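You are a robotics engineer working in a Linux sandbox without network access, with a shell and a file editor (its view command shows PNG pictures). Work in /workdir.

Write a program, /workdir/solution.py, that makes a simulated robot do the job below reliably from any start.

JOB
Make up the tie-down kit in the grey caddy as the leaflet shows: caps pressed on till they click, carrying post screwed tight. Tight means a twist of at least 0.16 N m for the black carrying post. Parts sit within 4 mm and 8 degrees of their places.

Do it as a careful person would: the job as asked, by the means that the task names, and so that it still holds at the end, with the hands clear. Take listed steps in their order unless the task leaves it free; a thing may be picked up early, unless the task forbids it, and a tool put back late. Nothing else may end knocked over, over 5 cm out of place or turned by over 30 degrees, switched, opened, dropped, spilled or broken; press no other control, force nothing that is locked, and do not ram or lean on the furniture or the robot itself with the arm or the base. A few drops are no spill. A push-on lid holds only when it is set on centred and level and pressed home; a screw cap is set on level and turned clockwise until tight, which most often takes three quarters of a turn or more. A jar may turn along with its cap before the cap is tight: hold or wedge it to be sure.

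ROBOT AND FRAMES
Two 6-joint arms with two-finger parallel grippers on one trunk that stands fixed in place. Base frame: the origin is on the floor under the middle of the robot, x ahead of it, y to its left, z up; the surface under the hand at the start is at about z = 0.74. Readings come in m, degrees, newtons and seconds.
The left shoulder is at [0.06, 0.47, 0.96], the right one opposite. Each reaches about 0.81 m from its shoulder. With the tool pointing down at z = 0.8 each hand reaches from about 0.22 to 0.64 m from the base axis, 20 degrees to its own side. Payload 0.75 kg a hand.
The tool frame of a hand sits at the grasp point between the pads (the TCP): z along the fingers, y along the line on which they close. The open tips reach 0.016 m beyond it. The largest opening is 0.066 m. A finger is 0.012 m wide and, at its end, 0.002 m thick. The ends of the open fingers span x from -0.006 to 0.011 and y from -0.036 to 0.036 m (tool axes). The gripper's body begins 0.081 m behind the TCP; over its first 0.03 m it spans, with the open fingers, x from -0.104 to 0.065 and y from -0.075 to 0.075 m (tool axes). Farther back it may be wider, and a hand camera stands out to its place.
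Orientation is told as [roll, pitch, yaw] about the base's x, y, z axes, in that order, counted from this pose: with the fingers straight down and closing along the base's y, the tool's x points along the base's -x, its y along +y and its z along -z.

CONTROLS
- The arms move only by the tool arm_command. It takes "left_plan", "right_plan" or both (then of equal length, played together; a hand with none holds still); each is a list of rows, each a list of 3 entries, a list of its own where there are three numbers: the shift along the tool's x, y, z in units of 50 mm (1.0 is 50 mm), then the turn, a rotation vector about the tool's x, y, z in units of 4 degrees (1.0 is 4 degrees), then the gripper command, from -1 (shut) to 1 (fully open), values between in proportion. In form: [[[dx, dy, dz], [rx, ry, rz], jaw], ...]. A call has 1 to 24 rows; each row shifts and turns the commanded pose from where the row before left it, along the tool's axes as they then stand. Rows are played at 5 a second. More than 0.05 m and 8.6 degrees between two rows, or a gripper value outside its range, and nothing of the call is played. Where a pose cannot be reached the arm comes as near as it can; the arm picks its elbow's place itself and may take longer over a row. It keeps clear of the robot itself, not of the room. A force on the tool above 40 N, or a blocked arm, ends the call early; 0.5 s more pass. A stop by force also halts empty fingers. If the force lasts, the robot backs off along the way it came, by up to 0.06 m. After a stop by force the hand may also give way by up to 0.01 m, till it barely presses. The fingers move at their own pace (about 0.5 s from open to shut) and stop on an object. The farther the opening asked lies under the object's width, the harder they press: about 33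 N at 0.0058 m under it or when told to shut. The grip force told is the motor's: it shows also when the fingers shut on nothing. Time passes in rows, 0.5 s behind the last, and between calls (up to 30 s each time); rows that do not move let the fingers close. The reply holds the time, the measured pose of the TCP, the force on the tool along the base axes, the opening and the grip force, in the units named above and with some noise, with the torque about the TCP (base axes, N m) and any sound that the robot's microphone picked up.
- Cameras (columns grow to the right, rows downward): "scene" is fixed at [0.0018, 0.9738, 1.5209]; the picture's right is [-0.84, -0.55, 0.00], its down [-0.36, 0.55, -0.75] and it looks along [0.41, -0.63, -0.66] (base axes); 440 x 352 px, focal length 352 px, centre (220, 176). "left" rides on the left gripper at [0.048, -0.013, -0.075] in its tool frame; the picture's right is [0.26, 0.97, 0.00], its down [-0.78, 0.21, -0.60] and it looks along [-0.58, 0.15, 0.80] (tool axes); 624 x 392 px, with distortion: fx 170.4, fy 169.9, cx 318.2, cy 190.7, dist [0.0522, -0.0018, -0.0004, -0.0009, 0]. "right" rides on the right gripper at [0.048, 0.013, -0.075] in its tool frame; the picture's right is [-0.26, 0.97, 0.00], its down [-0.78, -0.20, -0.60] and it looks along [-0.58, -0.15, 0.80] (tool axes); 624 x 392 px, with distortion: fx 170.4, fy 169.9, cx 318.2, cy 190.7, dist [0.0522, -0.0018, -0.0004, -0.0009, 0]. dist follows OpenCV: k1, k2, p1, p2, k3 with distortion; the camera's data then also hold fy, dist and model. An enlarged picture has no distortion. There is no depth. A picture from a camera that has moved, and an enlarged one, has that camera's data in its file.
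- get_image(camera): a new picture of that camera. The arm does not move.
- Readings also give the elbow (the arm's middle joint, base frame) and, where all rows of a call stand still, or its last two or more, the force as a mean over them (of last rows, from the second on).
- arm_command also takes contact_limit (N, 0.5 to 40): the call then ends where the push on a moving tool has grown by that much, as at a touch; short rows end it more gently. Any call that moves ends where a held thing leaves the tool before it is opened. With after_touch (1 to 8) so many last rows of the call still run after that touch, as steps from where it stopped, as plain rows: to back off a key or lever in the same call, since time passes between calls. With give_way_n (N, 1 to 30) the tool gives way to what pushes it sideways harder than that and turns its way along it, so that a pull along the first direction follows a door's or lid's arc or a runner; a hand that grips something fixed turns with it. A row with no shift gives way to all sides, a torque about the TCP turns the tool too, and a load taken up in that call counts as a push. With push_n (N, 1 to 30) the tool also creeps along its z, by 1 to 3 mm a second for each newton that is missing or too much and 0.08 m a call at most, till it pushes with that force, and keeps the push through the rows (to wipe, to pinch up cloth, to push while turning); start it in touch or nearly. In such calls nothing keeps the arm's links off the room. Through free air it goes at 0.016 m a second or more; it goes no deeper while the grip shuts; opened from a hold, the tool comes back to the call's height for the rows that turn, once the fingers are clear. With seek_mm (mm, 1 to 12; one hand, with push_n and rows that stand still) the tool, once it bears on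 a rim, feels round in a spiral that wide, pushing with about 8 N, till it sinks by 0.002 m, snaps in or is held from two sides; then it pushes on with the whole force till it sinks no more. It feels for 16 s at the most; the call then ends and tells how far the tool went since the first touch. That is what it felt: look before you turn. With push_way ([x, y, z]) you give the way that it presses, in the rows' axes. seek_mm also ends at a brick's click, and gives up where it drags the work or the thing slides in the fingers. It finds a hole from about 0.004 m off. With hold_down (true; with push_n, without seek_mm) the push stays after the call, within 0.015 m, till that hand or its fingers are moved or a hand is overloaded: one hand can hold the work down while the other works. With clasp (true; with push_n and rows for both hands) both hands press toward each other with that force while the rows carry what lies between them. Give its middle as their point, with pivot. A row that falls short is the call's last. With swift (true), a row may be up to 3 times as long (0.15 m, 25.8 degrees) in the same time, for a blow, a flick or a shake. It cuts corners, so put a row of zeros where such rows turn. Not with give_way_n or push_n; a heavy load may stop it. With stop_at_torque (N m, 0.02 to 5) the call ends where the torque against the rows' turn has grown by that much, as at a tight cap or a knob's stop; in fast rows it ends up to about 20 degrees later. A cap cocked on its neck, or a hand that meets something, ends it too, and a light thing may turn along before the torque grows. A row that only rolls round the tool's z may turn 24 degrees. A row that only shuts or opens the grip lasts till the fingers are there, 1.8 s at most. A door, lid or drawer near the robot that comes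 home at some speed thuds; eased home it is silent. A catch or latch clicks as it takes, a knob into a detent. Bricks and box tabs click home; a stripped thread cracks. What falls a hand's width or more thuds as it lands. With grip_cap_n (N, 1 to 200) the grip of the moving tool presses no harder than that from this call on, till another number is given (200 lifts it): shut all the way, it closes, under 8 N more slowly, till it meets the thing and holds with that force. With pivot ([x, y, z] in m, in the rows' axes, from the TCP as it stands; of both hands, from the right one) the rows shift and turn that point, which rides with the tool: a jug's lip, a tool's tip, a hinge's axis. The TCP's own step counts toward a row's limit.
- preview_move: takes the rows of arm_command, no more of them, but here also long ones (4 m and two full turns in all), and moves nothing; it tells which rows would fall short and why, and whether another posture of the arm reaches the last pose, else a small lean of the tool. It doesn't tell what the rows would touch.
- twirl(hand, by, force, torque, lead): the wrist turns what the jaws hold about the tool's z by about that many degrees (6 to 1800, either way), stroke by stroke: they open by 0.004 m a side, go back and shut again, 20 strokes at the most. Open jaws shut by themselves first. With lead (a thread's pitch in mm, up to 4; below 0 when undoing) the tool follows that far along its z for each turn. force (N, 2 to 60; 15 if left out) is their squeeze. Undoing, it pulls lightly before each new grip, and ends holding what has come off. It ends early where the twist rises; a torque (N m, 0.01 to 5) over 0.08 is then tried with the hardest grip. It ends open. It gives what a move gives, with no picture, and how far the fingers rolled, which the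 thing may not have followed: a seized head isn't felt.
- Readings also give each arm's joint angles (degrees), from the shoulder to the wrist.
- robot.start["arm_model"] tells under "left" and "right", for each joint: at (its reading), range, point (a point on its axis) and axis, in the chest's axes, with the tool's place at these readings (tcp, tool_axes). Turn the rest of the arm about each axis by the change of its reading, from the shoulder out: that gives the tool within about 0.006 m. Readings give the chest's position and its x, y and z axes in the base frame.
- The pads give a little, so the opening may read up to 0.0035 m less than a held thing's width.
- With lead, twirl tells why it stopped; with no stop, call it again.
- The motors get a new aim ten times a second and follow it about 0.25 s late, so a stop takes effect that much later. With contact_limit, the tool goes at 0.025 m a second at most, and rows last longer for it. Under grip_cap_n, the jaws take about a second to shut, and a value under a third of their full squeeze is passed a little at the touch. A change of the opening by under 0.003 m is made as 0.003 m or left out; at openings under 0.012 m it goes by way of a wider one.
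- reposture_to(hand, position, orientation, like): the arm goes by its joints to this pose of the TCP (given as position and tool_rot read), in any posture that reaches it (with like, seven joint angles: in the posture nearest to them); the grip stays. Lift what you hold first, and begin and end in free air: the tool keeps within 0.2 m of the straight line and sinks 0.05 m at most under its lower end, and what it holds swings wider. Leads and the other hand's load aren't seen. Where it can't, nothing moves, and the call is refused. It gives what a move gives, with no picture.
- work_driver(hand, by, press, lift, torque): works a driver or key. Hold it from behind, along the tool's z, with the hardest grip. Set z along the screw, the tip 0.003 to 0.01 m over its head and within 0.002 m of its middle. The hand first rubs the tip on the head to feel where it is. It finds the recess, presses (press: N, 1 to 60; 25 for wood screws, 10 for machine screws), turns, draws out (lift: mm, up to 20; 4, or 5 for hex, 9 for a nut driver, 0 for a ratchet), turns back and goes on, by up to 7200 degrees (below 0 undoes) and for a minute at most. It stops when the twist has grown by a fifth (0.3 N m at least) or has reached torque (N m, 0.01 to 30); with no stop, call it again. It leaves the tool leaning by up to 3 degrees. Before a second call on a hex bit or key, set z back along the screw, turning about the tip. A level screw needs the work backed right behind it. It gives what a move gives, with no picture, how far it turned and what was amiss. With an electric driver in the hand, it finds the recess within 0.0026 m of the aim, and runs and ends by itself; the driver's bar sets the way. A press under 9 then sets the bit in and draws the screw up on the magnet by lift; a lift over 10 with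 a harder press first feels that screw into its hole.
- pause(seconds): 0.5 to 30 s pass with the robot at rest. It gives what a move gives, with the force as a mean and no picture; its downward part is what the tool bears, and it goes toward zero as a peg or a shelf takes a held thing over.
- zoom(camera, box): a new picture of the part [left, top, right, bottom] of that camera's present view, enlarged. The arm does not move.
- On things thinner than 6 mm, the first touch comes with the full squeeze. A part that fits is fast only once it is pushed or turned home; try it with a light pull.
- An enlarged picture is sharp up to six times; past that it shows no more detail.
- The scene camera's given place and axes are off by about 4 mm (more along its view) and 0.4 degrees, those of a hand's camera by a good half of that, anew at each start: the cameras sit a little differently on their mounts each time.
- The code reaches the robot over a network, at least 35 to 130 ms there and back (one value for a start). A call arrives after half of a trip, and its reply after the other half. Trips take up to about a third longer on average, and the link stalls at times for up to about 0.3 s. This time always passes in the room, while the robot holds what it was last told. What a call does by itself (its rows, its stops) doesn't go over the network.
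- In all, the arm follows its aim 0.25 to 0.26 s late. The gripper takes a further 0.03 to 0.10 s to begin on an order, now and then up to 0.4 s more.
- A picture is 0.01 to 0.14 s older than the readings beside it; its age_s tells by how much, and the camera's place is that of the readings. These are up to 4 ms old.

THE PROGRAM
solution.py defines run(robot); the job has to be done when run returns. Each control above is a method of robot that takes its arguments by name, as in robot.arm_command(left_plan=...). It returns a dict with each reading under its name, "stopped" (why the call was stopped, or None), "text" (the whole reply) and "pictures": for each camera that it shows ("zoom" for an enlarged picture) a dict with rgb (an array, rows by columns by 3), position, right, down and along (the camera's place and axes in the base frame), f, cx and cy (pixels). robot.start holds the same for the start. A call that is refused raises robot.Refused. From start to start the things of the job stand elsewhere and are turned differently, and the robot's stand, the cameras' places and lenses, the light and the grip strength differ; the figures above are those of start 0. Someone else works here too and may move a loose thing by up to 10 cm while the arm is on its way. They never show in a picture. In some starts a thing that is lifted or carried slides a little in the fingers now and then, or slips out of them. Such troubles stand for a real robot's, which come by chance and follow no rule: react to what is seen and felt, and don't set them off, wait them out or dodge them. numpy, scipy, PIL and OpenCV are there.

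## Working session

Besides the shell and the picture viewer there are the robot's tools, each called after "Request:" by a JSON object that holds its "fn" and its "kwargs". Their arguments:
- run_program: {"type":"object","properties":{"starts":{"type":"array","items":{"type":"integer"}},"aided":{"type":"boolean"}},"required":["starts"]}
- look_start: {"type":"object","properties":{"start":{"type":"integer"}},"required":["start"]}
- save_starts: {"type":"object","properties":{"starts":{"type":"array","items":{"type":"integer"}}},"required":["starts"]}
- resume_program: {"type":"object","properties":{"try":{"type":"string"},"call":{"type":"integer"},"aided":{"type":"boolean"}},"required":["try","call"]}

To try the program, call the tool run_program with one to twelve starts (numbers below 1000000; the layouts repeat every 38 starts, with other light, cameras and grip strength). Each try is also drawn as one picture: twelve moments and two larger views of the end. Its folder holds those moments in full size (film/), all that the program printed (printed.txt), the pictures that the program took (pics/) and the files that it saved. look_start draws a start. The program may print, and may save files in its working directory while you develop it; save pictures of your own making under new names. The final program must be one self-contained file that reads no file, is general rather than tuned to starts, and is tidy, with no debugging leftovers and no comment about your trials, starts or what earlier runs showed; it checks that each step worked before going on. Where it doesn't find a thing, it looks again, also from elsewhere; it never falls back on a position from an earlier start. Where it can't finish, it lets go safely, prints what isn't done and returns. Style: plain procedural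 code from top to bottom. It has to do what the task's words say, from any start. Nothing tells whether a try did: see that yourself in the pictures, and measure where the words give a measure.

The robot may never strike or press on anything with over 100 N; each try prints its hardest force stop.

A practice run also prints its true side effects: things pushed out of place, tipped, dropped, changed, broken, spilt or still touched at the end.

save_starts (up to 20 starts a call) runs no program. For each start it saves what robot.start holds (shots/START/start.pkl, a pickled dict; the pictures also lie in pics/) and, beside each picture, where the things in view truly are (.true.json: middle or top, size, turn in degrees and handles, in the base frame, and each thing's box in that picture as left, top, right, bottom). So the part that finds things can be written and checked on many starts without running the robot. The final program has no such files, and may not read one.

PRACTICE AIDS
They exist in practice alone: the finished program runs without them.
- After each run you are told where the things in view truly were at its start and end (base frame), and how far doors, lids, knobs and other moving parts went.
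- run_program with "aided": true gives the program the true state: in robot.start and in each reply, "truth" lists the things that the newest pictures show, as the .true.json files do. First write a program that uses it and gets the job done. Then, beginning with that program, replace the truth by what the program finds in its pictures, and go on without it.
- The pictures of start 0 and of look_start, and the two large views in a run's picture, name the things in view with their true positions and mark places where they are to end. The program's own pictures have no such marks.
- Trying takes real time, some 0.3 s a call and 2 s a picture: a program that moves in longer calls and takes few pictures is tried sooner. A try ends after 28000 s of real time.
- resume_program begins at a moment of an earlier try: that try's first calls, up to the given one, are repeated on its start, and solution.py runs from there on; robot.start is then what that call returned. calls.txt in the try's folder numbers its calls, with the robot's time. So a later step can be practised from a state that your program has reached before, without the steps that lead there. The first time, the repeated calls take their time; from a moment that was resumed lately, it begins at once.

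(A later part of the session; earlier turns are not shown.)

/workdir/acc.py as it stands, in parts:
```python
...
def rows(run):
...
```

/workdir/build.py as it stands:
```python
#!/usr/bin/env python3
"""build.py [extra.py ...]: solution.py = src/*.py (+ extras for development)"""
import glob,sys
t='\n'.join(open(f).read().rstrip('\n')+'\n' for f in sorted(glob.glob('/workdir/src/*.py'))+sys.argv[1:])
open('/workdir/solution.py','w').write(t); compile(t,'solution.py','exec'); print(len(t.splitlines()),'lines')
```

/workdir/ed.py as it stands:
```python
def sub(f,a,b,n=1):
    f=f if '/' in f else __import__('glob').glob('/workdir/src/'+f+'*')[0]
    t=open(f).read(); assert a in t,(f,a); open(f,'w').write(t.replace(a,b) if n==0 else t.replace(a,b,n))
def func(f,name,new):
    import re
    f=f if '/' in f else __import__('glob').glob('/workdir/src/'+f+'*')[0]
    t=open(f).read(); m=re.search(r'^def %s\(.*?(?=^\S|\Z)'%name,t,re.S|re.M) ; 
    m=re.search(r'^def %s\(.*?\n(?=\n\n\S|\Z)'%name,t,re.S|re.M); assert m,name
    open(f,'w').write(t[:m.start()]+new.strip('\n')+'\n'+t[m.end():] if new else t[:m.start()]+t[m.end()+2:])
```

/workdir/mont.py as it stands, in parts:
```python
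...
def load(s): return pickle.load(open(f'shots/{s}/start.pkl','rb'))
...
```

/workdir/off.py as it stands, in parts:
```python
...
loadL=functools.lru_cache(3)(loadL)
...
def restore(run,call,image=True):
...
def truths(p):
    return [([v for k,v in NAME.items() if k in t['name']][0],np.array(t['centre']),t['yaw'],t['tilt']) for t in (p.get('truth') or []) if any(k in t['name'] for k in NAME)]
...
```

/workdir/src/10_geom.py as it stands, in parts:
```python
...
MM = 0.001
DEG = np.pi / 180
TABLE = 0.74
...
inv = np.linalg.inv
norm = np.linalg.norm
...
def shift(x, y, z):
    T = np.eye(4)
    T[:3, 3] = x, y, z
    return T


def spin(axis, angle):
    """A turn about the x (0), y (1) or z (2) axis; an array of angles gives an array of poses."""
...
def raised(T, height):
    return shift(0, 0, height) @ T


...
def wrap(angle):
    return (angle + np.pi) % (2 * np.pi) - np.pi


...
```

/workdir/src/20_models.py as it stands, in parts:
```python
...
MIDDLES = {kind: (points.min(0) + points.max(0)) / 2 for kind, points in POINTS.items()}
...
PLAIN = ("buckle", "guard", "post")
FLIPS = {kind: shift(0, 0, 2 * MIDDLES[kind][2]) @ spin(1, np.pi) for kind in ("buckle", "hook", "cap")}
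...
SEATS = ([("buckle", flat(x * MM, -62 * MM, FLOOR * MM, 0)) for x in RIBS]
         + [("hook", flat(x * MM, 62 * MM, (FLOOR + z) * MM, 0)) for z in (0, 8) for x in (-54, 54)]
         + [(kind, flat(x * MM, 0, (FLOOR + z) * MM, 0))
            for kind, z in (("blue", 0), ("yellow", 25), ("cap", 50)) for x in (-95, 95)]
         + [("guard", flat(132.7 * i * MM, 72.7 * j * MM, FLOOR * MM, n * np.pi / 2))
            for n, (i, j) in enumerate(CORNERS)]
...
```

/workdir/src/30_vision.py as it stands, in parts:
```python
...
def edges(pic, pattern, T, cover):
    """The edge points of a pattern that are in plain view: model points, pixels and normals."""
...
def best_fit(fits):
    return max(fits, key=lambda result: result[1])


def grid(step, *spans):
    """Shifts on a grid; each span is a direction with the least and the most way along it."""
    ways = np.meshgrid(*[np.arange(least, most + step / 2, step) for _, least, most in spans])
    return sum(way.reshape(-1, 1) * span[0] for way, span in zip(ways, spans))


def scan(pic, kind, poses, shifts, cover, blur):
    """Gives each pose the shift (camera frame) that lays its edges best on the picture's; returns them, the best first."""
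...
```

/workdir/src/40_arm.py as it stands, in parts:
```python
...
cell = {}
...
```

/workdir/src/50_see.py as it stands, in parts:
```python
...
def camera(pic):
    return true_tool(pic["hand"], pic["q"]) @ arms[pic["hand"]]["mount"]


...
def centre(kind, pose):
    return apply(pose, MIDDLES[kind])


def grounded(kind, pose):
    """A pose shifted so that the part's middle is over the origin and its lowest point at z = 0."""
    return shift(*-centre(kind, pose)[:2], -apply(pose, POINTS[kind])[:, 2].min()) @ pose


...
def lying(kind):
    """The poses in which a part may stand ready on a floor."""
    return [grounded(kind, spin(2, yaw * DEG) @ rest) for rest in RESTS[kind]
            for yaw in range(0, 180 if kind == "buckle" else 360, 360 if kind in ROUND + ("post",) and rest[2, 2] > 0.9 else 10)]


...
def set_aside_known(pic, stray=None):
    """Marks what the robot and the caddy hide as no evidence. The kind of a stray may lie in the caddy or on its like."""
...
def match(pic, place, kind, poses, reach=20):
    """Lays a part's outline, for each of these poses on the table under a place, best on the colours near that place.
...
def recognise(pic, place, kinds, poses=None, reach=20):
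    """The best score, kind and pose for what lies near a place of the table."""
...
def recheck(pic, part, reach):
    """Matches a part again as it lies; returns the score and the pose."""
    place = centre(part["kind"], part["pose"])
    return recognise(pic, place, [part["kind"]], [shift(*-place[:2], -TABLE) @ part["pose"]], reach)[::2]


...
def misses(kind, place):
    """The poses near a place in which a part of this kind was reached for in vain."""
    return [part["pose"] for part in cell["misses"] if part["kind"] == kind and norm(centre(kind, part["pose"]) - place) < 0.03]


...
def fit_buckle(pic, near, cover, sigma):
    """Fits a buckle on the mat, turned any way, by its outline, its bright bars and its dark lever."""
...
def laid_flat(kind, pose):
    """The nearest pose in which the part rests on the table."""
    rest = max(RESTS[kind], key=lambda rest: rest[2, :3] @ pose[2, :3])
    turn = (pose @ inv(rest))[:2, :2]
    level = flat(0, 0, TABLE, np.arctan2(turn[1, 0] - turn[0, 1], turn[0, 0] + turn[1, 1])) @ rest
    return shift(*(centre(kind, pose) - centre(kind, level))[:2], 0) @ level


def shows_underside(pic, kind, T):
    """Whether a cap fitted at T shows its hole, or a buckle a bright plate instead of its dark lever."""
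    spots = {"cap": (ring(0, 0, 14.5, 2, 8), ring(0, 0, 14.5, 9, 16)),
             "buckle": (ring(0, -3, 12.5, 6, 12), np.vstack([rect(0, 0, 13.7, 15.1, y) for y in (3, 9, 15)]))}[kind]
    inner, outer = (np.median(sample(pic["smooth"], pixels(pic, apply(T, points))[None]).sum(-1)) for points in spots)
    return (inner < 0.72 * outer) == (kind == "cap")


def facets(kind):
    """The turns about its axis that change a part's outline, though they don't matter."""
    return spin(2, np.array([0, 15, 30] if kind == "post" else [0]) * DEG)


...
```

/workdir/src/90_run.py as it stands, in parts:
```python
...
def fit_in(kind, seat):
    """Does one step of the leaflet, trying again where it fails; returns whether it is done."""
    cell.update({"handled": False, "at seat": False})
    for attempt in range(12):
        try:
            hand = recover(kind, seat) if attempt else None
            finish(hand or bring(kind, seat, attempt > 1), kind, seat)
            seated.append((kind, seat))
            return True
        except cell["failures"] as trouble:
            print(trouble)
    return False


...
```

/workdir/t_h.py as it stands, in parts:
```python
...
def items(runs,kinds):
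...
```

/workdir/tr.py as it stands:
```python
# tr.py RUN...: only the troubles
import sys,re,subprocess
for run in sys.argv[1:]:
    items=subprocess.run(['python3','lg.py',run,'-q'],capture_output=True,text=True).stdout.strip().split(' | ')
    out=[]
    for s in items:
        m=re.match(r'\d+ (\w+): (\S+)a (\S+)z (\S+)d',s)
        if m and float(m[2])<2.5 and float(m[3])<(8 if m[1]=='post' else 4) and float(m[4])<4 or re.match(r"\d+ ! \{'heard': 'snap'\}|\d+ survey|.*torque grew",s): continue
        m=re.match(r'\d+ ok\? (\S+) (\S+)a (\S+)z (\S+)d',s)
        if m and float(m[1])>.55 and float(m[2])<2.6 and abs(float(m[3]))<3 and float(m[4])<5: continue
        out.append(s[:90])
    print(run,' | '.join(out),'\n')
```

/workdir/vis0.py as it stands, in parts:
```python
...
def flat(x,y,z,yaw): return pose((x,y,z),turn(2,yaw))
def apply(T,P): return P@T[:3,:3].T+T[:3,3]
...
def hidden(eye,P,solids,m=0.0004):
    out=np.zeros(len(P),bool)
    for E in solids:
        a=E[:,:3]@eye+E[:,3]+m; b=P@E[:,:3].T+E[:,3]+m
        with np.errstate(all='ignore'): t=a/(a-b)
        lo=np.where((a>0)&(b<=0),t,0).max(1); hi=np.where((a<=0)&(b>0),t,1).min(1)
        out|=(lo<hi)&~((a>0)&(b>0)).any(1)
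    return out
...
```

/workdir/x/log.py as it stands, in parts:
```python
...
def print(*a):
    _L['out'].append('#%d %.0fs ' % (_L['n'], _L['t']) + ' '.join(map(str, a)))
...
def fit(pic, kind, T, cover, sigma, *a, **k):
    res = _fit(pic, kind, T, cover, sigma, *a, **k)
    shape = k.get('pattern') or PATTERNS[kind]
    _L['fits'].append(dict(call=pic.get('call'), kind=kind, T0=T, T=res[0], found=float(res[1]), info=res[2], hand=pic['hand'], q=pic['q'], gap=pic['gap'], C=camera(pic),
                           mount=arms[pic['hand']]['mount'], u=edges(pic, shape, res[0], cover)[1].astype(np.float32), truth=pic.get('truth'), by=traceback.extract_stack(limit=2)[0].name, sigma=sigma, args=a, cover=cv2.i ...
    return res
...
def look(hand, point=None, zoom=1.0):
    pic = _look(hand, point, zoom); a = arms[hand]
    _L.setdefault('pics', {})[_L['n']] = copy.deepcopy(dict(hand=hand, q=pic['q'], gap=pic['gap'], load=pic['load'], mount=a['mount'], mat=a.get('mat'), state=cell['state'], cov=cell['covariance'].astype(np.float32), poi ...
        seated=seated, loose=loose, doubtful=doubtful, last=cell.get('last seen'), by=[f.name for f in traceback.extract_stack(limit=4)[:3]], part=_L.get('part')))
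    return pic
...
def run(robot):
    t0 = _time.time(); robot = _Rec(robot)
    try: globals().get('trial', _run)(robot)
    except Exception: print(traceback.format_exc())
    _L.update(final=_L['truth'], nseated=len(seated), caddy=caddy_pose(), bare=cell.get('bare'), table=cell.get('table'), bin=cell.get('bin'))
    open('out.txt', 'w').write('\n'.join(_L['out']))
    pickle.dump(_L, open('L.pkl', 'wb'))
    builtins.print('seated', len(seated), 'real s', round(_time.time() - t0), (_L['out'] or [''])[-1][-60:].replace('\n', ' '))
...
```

View /workdir/v/a.png

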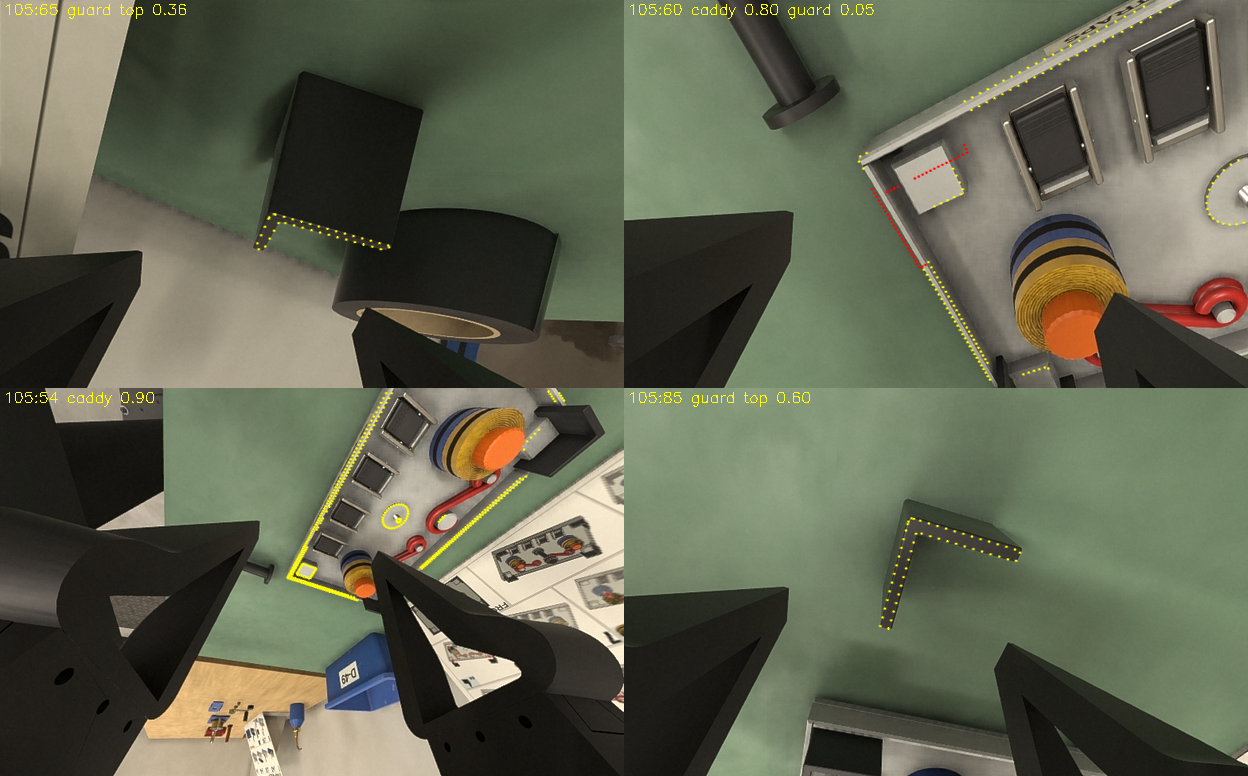

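```bash
cd /workdir && cat ed.py && cat > /tmp/e1.py <<'EOF'
from ed import *
func('50','inspect','''def guess_pose(pic, place, kind, poses):
    """The score and the pose of the best match near a place, and once more from there if that is some way off."""
    score, _, pose = recognise(pic, place, [kind], poses)
    if score > 0.2 and norm(centre(kind, pose) - place) > 0.02:
        score, _, pose = recognise(pic, centre(kind, pose), [kind], poses)
    return score, pose


def fit_lying(pic, kind, pose):
    """Fits a part that rests on the table at about this pose; returns it in the camera's frame, and the share found."""
    view, cover = inv(camera(pic)), hidden(pic) | pic["plate"]
    sigma = np.r_[5 * MM, 5 * MM, 1.5 * MM, 0.5 * DEG, 0.5 * DEG, 8 * DEG]
    if kind == "buckle":
        return fit_buckle(pic, view @ pose, cover, sigma)
    kind = "guard top" if kind == "guard" else kind
    middle, starts = shift(*centre(kind, pose)), [view @ pose]
    if kind == "post":
        poses = view @ middle @ spin(2, np.arange(-9, 10, 3) * DEG) @ inv(middle) @ pose
        shifts = grid(1.5 * MM, *[(view[:3, axis], -0.024, 0.024) for axis in (0, 1)])
        starts += scan(pic, kind, poses, shifts, cover, 2.5)[:1]
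    return best_fit(fit(pic, kind, start @ turn, cover, sigma, (10, 7, 4, 2.5, 2), inv(pose @ turn) @ middle)
                    for start in starts for turn in facets(kind))[:2]


def measure(pic, part):
    """Renews a part that should rest on the table by its edges. Returns its pose as this hand sees it, or None."""
    kind, poses, results = part["kind"], lying(part["kind"]), []
    looks = {"guard": [("guard top", poses), (kind, poses)], "post": [(kind, poses[:1]), (kind, poses[1:])],
             "hook": [(kind, poses + [grounded("hook", pose @ FLIPS["hook"]) for pose in lying("hook")])]}
    set_aside_known(pic)
    for shape, ways in looks.get(kind, [(kind, poses)]):
        score, pose = guess_pose(pic, centre(shape, part["pose"]), shape, ways)
        if score > 0.35 and (kind != "buckle" or score > recognise(pic, centre(kind, pose), PLAIN)[0] - 0.08):
            results.append((score, *fit_lying(pic, kind, pose)))
    score, T, found = max(results, key=lambda result: result[0] + 2.5 * result[2], default=(0, None, 0))
    if kind in ("buckle", "cap") and kind in cell["fallen"] and score > 0.55 and shows_underside(pic, kind, T):
        T, found = T @ FLIPS[kind], max(found, score)
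    if found < {"cap": 0.5, "post": 0.52, "guard": 0.15}.get(kind, 0.25) or score + found < 0.9:
        return None
    pose = camera(pic) @ T
    stray = pose[2, 2] < -0.5
    part.update(pose=pose if stray else laid_flat(kind, pose), score=max(score, found), stray=stray)
    return raised(part["pose"], (centre(kind, pose) - centre(kind, part["pose"]))[2])


def inspect(hand, part):
    """A loose part's pose as this hand finds it in a close picture; None if it isn't where it was.

    A stray is found by its outline alone, and so is a part whose edges have failed to show several times.
    """
    place = centre(part["kind"], part["pose"])
    pic = look(hand, place, 1.9)
    if not part["stray"]:
        pose = measure(pic, part)
        if pose is not None or len(misses(part["kind"], place)) < 2:
            return pose
    set_aside_known(pic, part["kind"])
    score, pose = recheck(pic, part, 10)
    if score < (0.35 if part["stray"] else 0.55):
        return None
    part.update(pose=pose, stray=True)
    return pose
''')
sub('90','for attempt in range(12)','for attempt in range(18)')
EOF
PYTHONPATH=. python3 /tmp/e1.py && cat > t80.py <<'EOF'
# re-run inspect on logged pictures: t80.py run:call ... | PREFIX kind
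exec(open('off.py').read())
np.set_printoptions(precision=1,suppress=True,linewidth=200)
_fl=fit_lying; _gp=guess_pose
def one(run,c):
    global look,fit_lying,guess_pose
    p=restore(run,int(c)); part=p['P']['part']; look=lambda *a:p; log=[]
    def fit_lying(*a):
        r=_fl(*a); log.append('f%.2f'%r[1]); return r
    def guess_pose(*a):
        r=_gp(*a); log.append('s%.2f'%r[0]); return r
    p0=copy.deepcopy(part); r=inspect(p['hand'],part); k=part['kind']
    set_aside_known(p,k); alt=recheck(p,p0,10)[0]
    tr=[(c_,y) for kk,c_,y,_ in truths(p) if kk==k and norm(c_-centre(k,part['pose']))<.04]
    print(run[4:],c,k,' '.join(log),'alt %.2f'%alt,None if r is None else (centre(k,r)/MM,round(np.arctan2(r[1,0],r[0,0])/DEG)),[(c_/MM,y) for c_,y in tr[:1]])
for a in sys.argv[1:]: one(*a.split(':'))
EOF
python3 t80.py 032_start93:24 032_start93:43 032_start93:47 032_start93:66 033_start105:65 033_start105:85 033_start105:107 033_start105:127
```

```text
def sub(f,a,b,n=1):
    f=f if '/' in f else __import__('glob').glob('/workdir/src/'+f+'*')[0]
    t=open(f).read(); assert a in t,(f,a); open(f,'w').write(t.replace(a,b) if n==0 else t.replace(a,b,n))
def func(f,name,new):
    import re
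    f=f if '/' in f else __import__('glob').glob('/workdir/src/'+f+'*')[0]
    t=open(f).read(); m=re.search(r'^def %s\(.*?(?=^\S|\Z)'%name,t,re.S|re.M) ; 
    m=re.search(r'^def %s\(.*?\n(?=\n\n\S|\Z)'%name,t,re.S|re.M); assert m,name
    open(f,'w').write(t[:m.start()]+new.strip('\n')+'\n'+t[m.end():] if new else t[:m.start()]+t[m.end()+2:])
start93 24 post s0.31 s0.41 f0.18 alt 0.62 None []
start93 43 post s0.18 s0.46 f0.18 alt 0.18 None []
start93 47 post s0.36 f0.72 s0.45 f0.20 alt 0.64 (array([365.4, 129.4, 793.7]), 6) []
start93 66 post s0.17 s0.47 f0.18 alt 0.19 None []
start105 65 guard s0.60 f0.36 s0.68 f0.15 alt 0.52 (array([796.6, 592.4, 763.3]), -157) [(array([789., 599., 762.]), 24.0)]
start105 85 guard s0.84 f0.60 s0.57 f0.59 alt 0.57 (array([469.8, 525.9, 763.3]), 90) [(array([465., 530., 762.]), -89.0)]
start105 107 post s0.21 s0.75 f0.89 alt 0.79 (array([349.2,  98.7, 760.7]), 178) []
start105 127 post s0.93 f1.00 s0.32 alt 0.93 (array([329. , 376.4, 794. ]), 14) []
```

```bash
cd /workdir && cat > /tmp/e2.py <<'EOF'
from ed import *
sub('50','''    set_aside_known(pic)
    for shape, ways in looks.get(kind, [(kind, poses)]):
        score, pose = guess_pose(pic, centre(shape, part["pose"]), shape, ways)
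        if score > 0.35 and (kind != "buckle" or score > recognise(pic, centre(kind, pose), PLAIN)[0] - 0.08):
            results.append((score, *fit_lying(pic, kind, pose)))
    score, T, found = max(results, key=lambda result: result[0] + 2.5 * result[2], default=(0, None, 0))
''','''    set_aside_known(pic)
    pic["shared"] = 0.8 * (kind == "post")
    for shape, ways in looks.get(kind, [(kind, poses)]):
        score, pose = guess_pose(pic, centre(shape, part["pose"]), shape, ways)
        if score > 0.35 and (kind != "buckle" or score > recognise(pic, centre(kind, pose), PLAIN)[0] - 0.08):
            results.append((score, *fit_lying(pic, kind, pose)))
    if not results:
        return None
    _, T, found = max(results, key=lambda result: result[0] + 2.5 * result[2])
    score = max(result[0] for result in results)
''')
EOF
PYTHONPATH=. python3 /tmp/e2.py && python3 t80.py 032_start93:24 032_start93:43 032_start93:47 032_start93:66 033_start105:65 033_start105:85 033_start105:107 033_start105:127
```

```text
start93 24 post s0.80 f0.72 s0.65 f0.21 alt 0.62 (array([365.4, 129.3, 794. ]), 6) []
start93 43 post s0.65 f0.82 s0.69 f0.14 alt 0.18 (array([365.5, 129.4, 793.5]), 50) []
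start93 47 post s0.82 f0.73 s0.63 f0.27 alt 0.64 (array([365.4, 129.4, 793.8]), 5) []
start93 66 post s0.66 f0.76 s0.70 f0.13 alt 0.19 (array([365.5, 129.4, 793.6]), 50) []
start105 65 guard s0.60 f0.36 s0.68 f0.15 alt 0.52 (array([796.6, 592.4, 763.3]), -157) [(array([789., 599., 762.]), 24.0)]
start105 85 guard s0.84 f0.60 s0.57 f0.59 alt 0.57 (array([469.8, 525.9, 763.3]), 90) [(array([465., 530., 762.]), -89.0)]
start105 107 post s0.26 s0.80 f0.89 alt 0.79 (array([349.2,  98.7, 760.7]), 178) []
start105 127 post s0.93 f1.00 s0.44 f0.16 alt 0.93 (array([329. , 376.4, 794. ]), 14) []
```

```bash
cd /workdir && python3 tr.py 031_start108 031_start153 031_start156 031_start164 031_start173 031_start177 031_start179 031_start183 | cut -c1-2200; grep -c "iterable" runs/031*/out.txt
```

```text
031_start108 297 buckle: 3.5a 12z 0.6d | 449 hook: 1.4a 6.7z 8.0d | 459 hook: 5.4a -0.5z 1.8d | 470 hook: 2.2a 6.1z 7.4d | 607 ok? 0.94 0.2a 3.1z 0.2d | 652 ok? 0.87 0.2a 3.6z 0.2d | 728 guard can't be brought to its seat as it is held | 899 The kit is made up. 

031_start153 390 hook: 1.1a 6.5z 8.1d | 572 ok? 0.78 0.3a 3.8z 0.6d | 606 ok? 0.89 0.4a 3.4z 0.2d | 848 The kit is made up. 

031_start156 177 buckle: 8.3a -1.6z 7.5d | 190 buckle: 4.6a 5.8z 1.1d | 200 buckle: 4.8a 6.1z 2.1d | 209 buckle: 3.0a 6.3z 3.0d | 217 buckle: 4.1a 7.1z 1.3d | 226 buckle: 1.8a 6.8z 1.1d | 227 buckle didn't go onto its seat | 380 hook isn't where it was | 395 stray? hook 0.63 [201 86 743] lean 1 out [([193 084 744], -164, 0)] | 405 ! {'stopped in row 5 (left hand)': 'the held thing left the tool | 406 left arm was stopped in row 5 (left hand): the held thing left the tool | 421 stray? hook 0.65 [230 86 743] lean 1 out [([225 084 744], -146, 0)] | 421 stray? hook 0.67 [230 88 743] lean 1 out [([225 084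 744], -146, 0)] | 430 grip missed the hook | 524 ! {'stopped in row 10 (right hand)': 'the held thing left the tool | 525 right arm was stopped in row 10 (right hand): the held thing left the tool | 540 stray? hook 0.68 [514 -141 743] lean 1 out [([506, -0.144 744], -34, 0)] | 598 hook can't be brought to its seat as it is held | 806 ok? 0.90 0.1a 3.1z 0.1d | 843 guard: 5.8a 17z 3.2d | 883 guard: 4.4a 15z 0.7d | 925 guard isn't where it was | 1048 guard: 10a 12z 2.7d | 1062 ok? 0.82 2.0a -3.9z 2.7d | 1193 The kit is made up. 

031_start164 166 buckle isn't where it was | 236 buckle: 4.3a 2.8z 0.9d | 284 buckle: 2.5a 13z 0.8d | 293 buckle: 3.7a 13z 1.0d | 442 hook: 1.1a 4.2z 2.0d | 623 cap: 1.0a 4.3z 0.5d | 627 ok? 0.89 0.3a 3.3z 0.2d | 675 ok? 0.91 0.4a 3.0z 0.2d | 707 guard: 3.4a 2.4z 0.7d | 760 guard: 2.4a 13z 0.2d | 773 guard: 4.5a 13z 0.7d | 810 guard: 5.8a 19z 10d | 822 guard: 3.9a 13z 13d | 825 guard can't be brought to its seat as it is held | 851 guard isn't where it was | 866 stray? guard 0.81 [336 54 761 ] lean 90 out [([337 051 761], 110, 90)] | 952 post: 2.0a 11z 1.2d | 1054 max() iterable argument is empty | 1094 The kit is made up. 

031_start173 201 buckle: 2.5a 0.5z 1.6d | 305 ok? 0.86 3.3a -2.2z 1.4d | 440 hook: 1.2a 7.4z 8.6d | 451 hook: 0.8a 4.3z 0.7d | 664 ok? 0.82 0.7a 3.3z 0.0d | 898 ok? 0.77 3.1a 0.7z 0.3d | 900 The kit is made up. 

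031_start177 176 buckle: 4.4a 12z 1.2d | 189 buckle: 5.9a 12z 1.6d | 200 buckle: 3.9a 1.2z 8.3d | 251 buckle: 3.2a 0.3z 0.9d | 307 buckle: 1.3a 15z 1.2d | 323 ok? 0.82 3.2a -0.8z 0.8d | 439 hook: 2.8a 6.7z 1.2d | 953 The kit is made up. 

031_start179 182 buckle isn't where it was | 241 ok? 0.88 3.0a -0.8z 0.3d | 625 ok? 0.86 0.4a 3.2z 0.4d | 732 guard: 0.4a 4.2z 0.2d | 920 The kit is made up. 

031_start183 197 ok? 0.72 3.4a -1.3z 1.5d | 738 guard: 2.6a 13z 0.4d | 749 guard: 0.7a 12z 0.6d | 760 guard: 3.7a 15z 2.5d | 773 guard: 4.1a 13z 1.4d | 788 guard: 5.8a 8.1z 17d | 808 guard: 8.7a 4.6z 3.1d | 809 guard didn't go onto its seat | 838 guard isn't where it was | 853 stray? guard 0.50 [262 251 749] lean 90 out [([269 255 77], 98, 90)] | 853 stray? guard 0.53 [277 231 781] lean 90 out [([269 255 77], 98, 90)] | 875 ok? 0.77 1.6a -3.3z 2.1d | 879 guard isn't where it was | 894 stray? guard 0.79 [265 251 768] lean 90 out [([269 255 77], 98, 90)] | 908 guard has left the fingers | 923 stray? guard 0.74 [245 222 762] lean 1 out [([249 223 762], 4, 0)] | 1074 The kit is made up. 

runs/031_start105/out.txt:0
runs/031_start108/out.txt:0
runs/031_start153/out.txt:0
runs/031_start156/out.txt:0
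runs/031_start164/out.txt:1
runs/031_start173/out.txt:0
runs/031_start177/out.txt:0
runs/031_start179/out.txt:0
runs/031_start183/out.txt:0
runs/031_start93/out.txt:0
```

```bash
cd /workdir && cat > t81.py <<'EOF'
# true pose vs believed pose at the looks of insert: t81.py kind PREFIX...
exec(open('off.py').read())
import re
np.set_printoptions(precision=1,suppress=True,linewidth=200)
kind=sys.argv[1]; rows=[]
for pre in sys.argv[2:]:
  for d in sorted(glob.glob('runs/'+pre+'*')):
    run=os.path.basename(d); L=loadL(run)
    after={int(m[1]):(float(m[2]),float(m[3]),float(m[4])) for l in L['out'] for m in [re.match(r'#(\d+) \S+ %s: (\S+) mm aside, (\S+) mm above, (\S+) deg'%kind,l)] if m}
    seen=set()
    for c,(a,z,ang) in after.items():
        cs=[k for k in L['pics'] if k<=c and 'look_at_load' in L['pics'][k]['by']]; c1,c0=cs[-1],cs[-2]; P=L['pics'][c1]; n=len(P['seated'])
        first=n not in seen; seen.add(n); seat=SEATS[n][1]; r=[]
        for cc in (c0,c1):
            T=truths(L['calls'][cc-1][2]['pictures']['zoom']); cad=[t for t in T if t[0]=='caddy']
            if not cad: r.append(np.full(5,np.nan)); continue
            S=flat(*cad[0][1][:2],TABLE,cad[0][2]*DEG)@seat
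            k,c_,y,tilt=min([t for t in T if t[0]==kind] or [(0,np.full(3,np.nan),np.nan,np.nan)],key=lambda t:norm(t[1][:2]-S[:2,3])-(t[1][2]*.5))
            r.append(np.r_[(apply(inv(S),c_)-MIDDLES[kind])/MM,wrap((y+180*(kind=='guard'))*DEG-np.arctan2(S[1,0],S[0,0]))/DEG,tilt])
        G=inv(P['load']['held'])
        rows.append((run[1:3]+run[9:],c1,n,first,P['hand'][0],G[:3,3]/MM,np.arccos(-G[2,2]*.9999)/DEG,np.arctan2(G[1,0],G[0,0])/DEG,a,z,ang,*r))
pickle.dump(rows,open('/tmp/rows_%s.pkl'%kind,'wb'))
F=[r for r in rows if r[3]]
for name,sel in (('ok',[r for r in F if r[9]<6]),('blocked',[r for r in F if r[9]>=6])):
    A=np.array([r[12] for r in sel]); print(name,len(sel),'mean',np.nanmean(A,0),'sd',np.nanstd(A,0))
for r in F:
    if r[9]>=6: print(*r[:3],r[4],'G',r[5],'t%.0f y%.0f'%r[6:8],'| %.1f %.0f %.0f |'%r[8:11],r[11],r[12])
EOF
(ulimit -v 3000000; timeout 550 python3 t81.py guard 026 028 030 031)
```

```text
ok 122 mean [1.2 1.3 1.3 0.7 2.3] sd [ 0.9  0.7  1.2  8.1 16.2]
blocked 19 mean [-0.3  1.7 14.5 -0.1  6.2] sd [3.1 2.7 2.7 0.6 7. ]
26101 730 14 r G [-2.8 18.7 51.5] t16 y-0 | 0.4 13 2 | [ 0.7  1.1 28.5 -1.   4. ] [-1.5  1.7 16.5 -1.   6. ]
26101 780 15 l G [18.4 -2.8 48.4] t18 y90 | 2.6 14 0 | [ 1.   1.8 30.5  0.   0. ] [-1.8  0.3 15.5  0.   6. ]
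2645 736 15 l G [18.7 -6.4 46.7] t1 y90 | 3.2 14 1 | [ 3.   0.6 29.5  0.   1. ] [-2.   1.6 14.5  0.   1. ]
2652 722 17 l G [18.5 -6.5 42.9] t1 y90 | 11.7 12 29 | [-0.7  2.3 31.5  0.   0. ] [ 0.3  1.3  9.5  0.  27. ]
2664 581 15 l G [-5.3 19.  45.8] t1 y-1 | 7.5 11 1 | [ 0.   1.8 29.5  0.   0. ] [-2.   1.9 12.5  0.  13. ]
2697 735 16 l G [-4.9 19.2 44.7] t1 y0 | 3.5 8 21 | [ 4.8  0.4 28.5  0.   1. ] [-1.3  0.6 10.5  1.  18. ]
28109 672 14 l G [-12.6  18.5  42.7] t35 y1 | 4.5 20 2 | [-1.1 -3.1 29.5 -1.   3. ] [-0.3  4.  20.5 -1.   3. ]
2897 733 15 l G [18.7 -5.1 44.3] t9 y90 | 9.0 12 16 | [ 2.1  0.5 31.5  0.   0. ] [ 1.7  3.6 13.5  1.  15. ]
2897 795 17 l G [19.1 -8.1 43.6] t10 y90 | 2.0 18 1 | [-0.3 -1.1 28.5 -1.   1. ] [-1.8  1.2 14.5  0.   0. ]
30108 750 14 l G [-9.4 19.1 45.9] t10 y0 | 4.3 17 2 | [ 1.3  0.3 31.5  0.   0. ] [ 5.3  3.3 17.5  0.   3. ]
30117 772 15 l G [18.5 -6.8 44.9] t1 y90 | 7.9 18 2 | [ 1.9 -0.7 30.5  0.   0. ] [ 2.3  8.3 17.5  1.   2. ]
30149 828 17 l G [-7.3 19.  44.6] t2 y-0 | 3.7 6 17 | [ 2.  -0.2 32.5  0.   0. ] [-5.   2.  11.5  0.   7. ]
31156 843 14 l G [-11.6  18.9  43.4] t20 y-0 | 5.8 17 3 | [ 0.3  0.3 30.5  0.   3. ] [ 5.3  5.3 18.5 -1.   1. ]
31156 883 15 l G [18.5 -7.  45.5] t2 y90 | 4.4 15 1 | [ 2.3 -1.7 30.5 -1.   4. ] [ 3.3 -2.7 14.5  0.   2. ]
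31156 1048 17 l G [-8.9 18.7 43.3] t2 y-1 | 10.2 12 3 | [-0.7  1.3 30.5  0.   6. ] [-4.7  2.3 13.5 -1.   2. ]
31164 760 16 l G [-6.3 19.6 45. ] t1 y1 | 2.4 14 0 | [-0.7  0.3 29.5  0.   0. ] [ 0.3 -0.7 14.5  0.   1. ]
31164 810 17 l G [-0.4 18.9 44.1] t19 y1 | 5.8 20 10 | [-2.7 -0.7 24.5  0.   1. ] [-5.7  3.3 12.5  0.   6. ]
31183 738 16 l G [-8.6 19.5 44.6] t10 y1 | 2.6 13 0 | [ 0.3 -0.7 30.5  0.   0. ] [ 0.3 -0.7 14.5  0.   2. ]
3193 798 15 l G [19.4 -9.1 43.8] t1 y90 | 7.6 14 1 | [ 0.3 -0.7 31.5  0.   4. ] [ 2.3 -3.7 13.5  0.   2. ]
```

```bash
cd /workdir && cat > t82.py <<'EOF'
import pickle,sys,numpy as np
np.set_printoptions(precision=1,suppress=True,linewidth=200)
kind=sys.argv[1]; rows=[r for r in pickle.load(open('/tmp/rows_%s.pkl'%kind,'rb')) if r[3]]
import collections; G=collections.defaultdict(list)
for r in rows: G[r[4],int(round(r[7]/90))%4*90].append(r)
for k,v in sorted(G.items()):
    A=np.array([r[11] for r in v]); B=np.array([r[12] for r in v if r[9]<4]); 
    print(k,len(v),'blocked',sum(r[9]>=4 for r in v),'before median',np.nanmedian(A,0),'sd',1.48*np.nanmedian(np.abs(A-np.nanmedian(A,0)),0),'after',np.nanmedian(B,0))
EOF
python3 t82.py guard; for k in buckle hook; do (ulimit -v 3000000; timeout 250 python3 t81.py $k 026 028 030 031 | cut -c1-150 | head -22); python3 t82.py $k; done
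```

```text
('l', 0) 62 blocked 13 before median [ 0.3  0.3 30.5  0.   0. ] sd [1.4 1.5 1.5 0.  0. ] after [1.3 1.3 0.5 0.  1. ]
('l', 90) 74 blocked 15 before median [ 1.3 -0.  30.5  0.   0. ] sd [1.5 1.  1.5 0.  0. ] after [1.  1.3 0.5 0.  0. ]
('l', 180) 1 blocked 0 before median [ 1.7 -0.  30.5 -1.   4. ] sd [0. 0. 0. 0. 0.] after [3.7 1.  1.5 0.  3. ]
('l', 270) 1 blocked 0 before median [-0.4  0.  30.5  0.   0. ] sd [0. 0. 0. 0. 0.] after [-0.4  0.   3.5  1.   9. ]
('r', 0) 1 blocked 1 before median [ 0.7  1.1 28.5 -1.   4. ] sd [0. 0. 0. 0. 0.] after nan
('r', 90) 2 blocked 0 before median [-0.7 -0.6 31.   0.   0. ] sd [2.3 0.9 0.7 0.  0. ] after [ 1.2  1.   0.5 -0.5  2. ]
ok 147 mean [20.1  0.1 -0.1  2.4  0.8] sd [99.8 34.   2.7 33.3  1.3]
blocked 12 mean [ 8.3 -7.7  5.8 12.1  1. ] sd [60.1 30.7  7.5 39.8  1.6]
2677 132 0 l G [ 0.1 13.4 17.7] t1 y-90 | 4.1 13 1 | [-1.  0. 27.  0.  0.] [ 2.  4. 13.  0.  1.]
28103 247 1 l G [ 0.1 17.  18.2] t10 y-89 | 2.9 14 1 | [-0.1  1.4 29.  -1.   0. ] [ 2.   2.4 13.   1.   0. ]
28104 141 0 l G [-0.3 16.6 13.5] t4 y-91 | 6.4 18 1 | [ 0.   3.6 24.   0.   6. ] [ 0.9  8.6 14.   0.   5. ]
28107 212 1 l G [ 0.3 17.  15.9] t10 y-91 | 1.0 7 1 | [-2. -1. 28.  1.  0.] [-1.  0.  0.  0.  1.]
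28107 359 2 l G [ 0.3 15.4 16. ] t10 y-90 | 0.8 6 1 | [-2.  1. 28.  0.  0.] [-0.  0.  0.  0.  0.]
28107 406 3 l G [ 0.3 16.3 16.1] t10 y-90 | 1.2 6 1 | [-1. -1. 26.  0.  0.] [0. 0. 0. 0. 0.]
30108 157 0 l G [ 0.1 15.9 16.8] t1 y-91 | 1.2 13 1 | [ 197. -109.   -8.  144.    0.] [ 197. -109.   -8.  144.    0.]
3093 206 1 l G [ 0.4 15.8 19.1] t20 y-91 | 0.3 11 1 | [ 0. -2. 26.  1.  1.] [ 1. -2. 13.  0.  1.]
31108 297 3 l G [ 0.2 14.7 16.7] t1 y-90 | 3.5 13 1 | [-1. -2. 29.  1.  1.] [ 2.  3. 13.  0.  0.]
31164 284 3 l G [ 0.5 15.3 16.6] t1 y-91 | 2.5 13 1 | [-52.   0.   0.   0.   0.] [-52.   0.   0.   0.   0.]
31177 176 1 l G [ 0.1 12.3 20.9] t21 y-91 | 4.4 13 1 | [-51.9  -1.4   0.    0.    0. ] [-51.9  -1.4   0.    0.    0. ]
31177 307 3 r G [-0.2 18.3 16.6] t5 y-90 | 1.3 16 1 | [ 1.3 -1.3 26.   0.   1. ] [ 0.2  1.7 12.   0.   4. ]
('l', 0) 1 blocked 0 before median [-0.   2.5 28.   1.   0. ] sd [0. 0. 0. 0. 0.] after [ 1.9 -0.5  1.   1.   0. ]
('l', 90) 28 blocked 0 before median [ 0.  0. 27.  0.  0.] sd [1.7 1.  1.5 0.7 0. ] after [-0.3 -0.   1.   0.   1. ]
('l', 270) 118 blocked 15 before median [-1. -1. 27.  0.  0.] sd [1.5 1.5 3.  0.  0. ] after [0. 0. 0. 0. 1.]
('r', 0) 2 blocked 0 before median [ 0.4 -1.1 27.5  1.   0.5] sd [0.3 1.5 0.7 0.  0.7] after [ 1.  -0.7  2.   1.   1. ]
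('r', 90) 5 blocked 0 before median [ 1. -2. 27.  0.  0.] sd [0.4 2.  3.  0.  0. ] after [-0.4 -0.2  0.   0.   0. ]
('r', 180) 1 blocked 0 before median [ 0. -2. 28.  0.  1.] sd [0. 0. 0. 0. 0.] after [ 1. -1.  3.  0.  1.]
('r', 270) 4 blocked 2 before median [ 1.6 -1.6 26.  -0.5  0.5] sd [1.  0.4 0.7 0.7 0.7] after [ 0.3 -0.7  0.   0.   0.5]
ok 147 mean [-0.4 -0.2  0.9 -0.1  1.1] sd [0.7 0.7 1.4 0.8 2.1]
blocked 8 mean [ 1.7  1.2  6.4 -1.1  8.4] sd [0.7 1.2 1.9 2.6 2.2]
28107 728 7 l G [-1.6 -6.1 16.3] t10 y152 | 2.0 7 0 | [-0.8  0.  23.   0.   1. ] [1.2 0.  5.  0.  7. ]
28108 404 7 l G [22.3 -0.9 20.1] t35 y-163 | 7.9 7 12 | [-0.8  1.  24.   1.   0. ] [ 2.2  3.   7.  -6.  11. ]
30108 442 7 l G [21.6 -1.1 19.1] t35 y-162 | 0.9 13 13 | [ 0.2  1.  24.  -1.   1. ] [ 3.2  3.  11.  -5.  13. ]
3093 468 6 l G [-2.3 -5.8 17.4] t1 y152 | 1.0 7 8 | [-0.8 -1.  23.   0.   0. ] [1.2 1.  5.  1.  7. ]
31108 449 7 l G [22.  -1.1 18.9] t35 y-163 | 1.4 7 8 | [ 1.2  0.  25.   0.   0. ] [1.2 1.  6.  0.  7. ]
31153 390 6 l G [-1.7 -6.  15.7] t1 y152 | 1.1 6 8 | [-0.8 -2.  24.   0.   1. ] [1.2 1.  5.  1.  7. ]
31173 440 6 l G [-2.  -5.9 16.9] t1 y152 | 1.2 7 9 | [-2.4 -2.1 24.   0.   0. ] [ 1.9 -0.9  6.   0.   8. ]
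31177 439 6 l G [-3.1 -5.4 15.6] t1 y152 | 2.8 7 1 | [-2.   0.1 22.   0.   0. ] [1.  1.2 6.  0.  7. ]
('l', 0) 73 blocked 2 before median [-0.8  0.  30.   0.   0. ] sd [1.5 1.3 5.9 0.  0. ] after [-0.7  0.   0.   0.   0. ]
('l', 180) 73 blocked 10 before median [-0.8  0.  27.   0.   0. ] sd [1.4 1.5 5.9 0.  0. ] after [-0.5 -0.   1.   0.   0. ]
('l', 270) 1 blocked 0 before median [-1.6  2.1 26.   0.   1. ] sd [0. 0. 0. 0. 0.] after [-0.7  0.1  1.   0.   1. ]
('r', 0) 5 blocked 0 before median [-0.8  0.  25.   0.   1. ] sd [0.4 0.7 3.  0.  0. ] after [-0.8 -0.1  1.   0.   0. ]
('r', 180) 3 blocked 0 before median [-0.9  0.9 32.   0.   1. ] sd [0.4 0.2 3.  0.  0. ] after [-0.7  0.   1.   0.   0. ]
numpy/lib/_nanfunctions_impl.py:1214: RuntimeWarning: Mean of empty slice
  return np.nanmean(a, axis, out=out, keepdims=keepdims)
```

```bash
cd /workdir && sed -i 's/flat(132.7 \* i \* MM, 72.7 \* j \* MM/flat(133.6 * i * MM, 73.6 * j * MM/' src/20_models.py && grep -n "133.6" src/20_models.py && python3 build.py x/log.py
```

```text
129:         + [("guard", flat(133.6 * i * MM, 73.6 * j * MM, FLOOR * MM, n * np.pi / 2))
2249 lines
```

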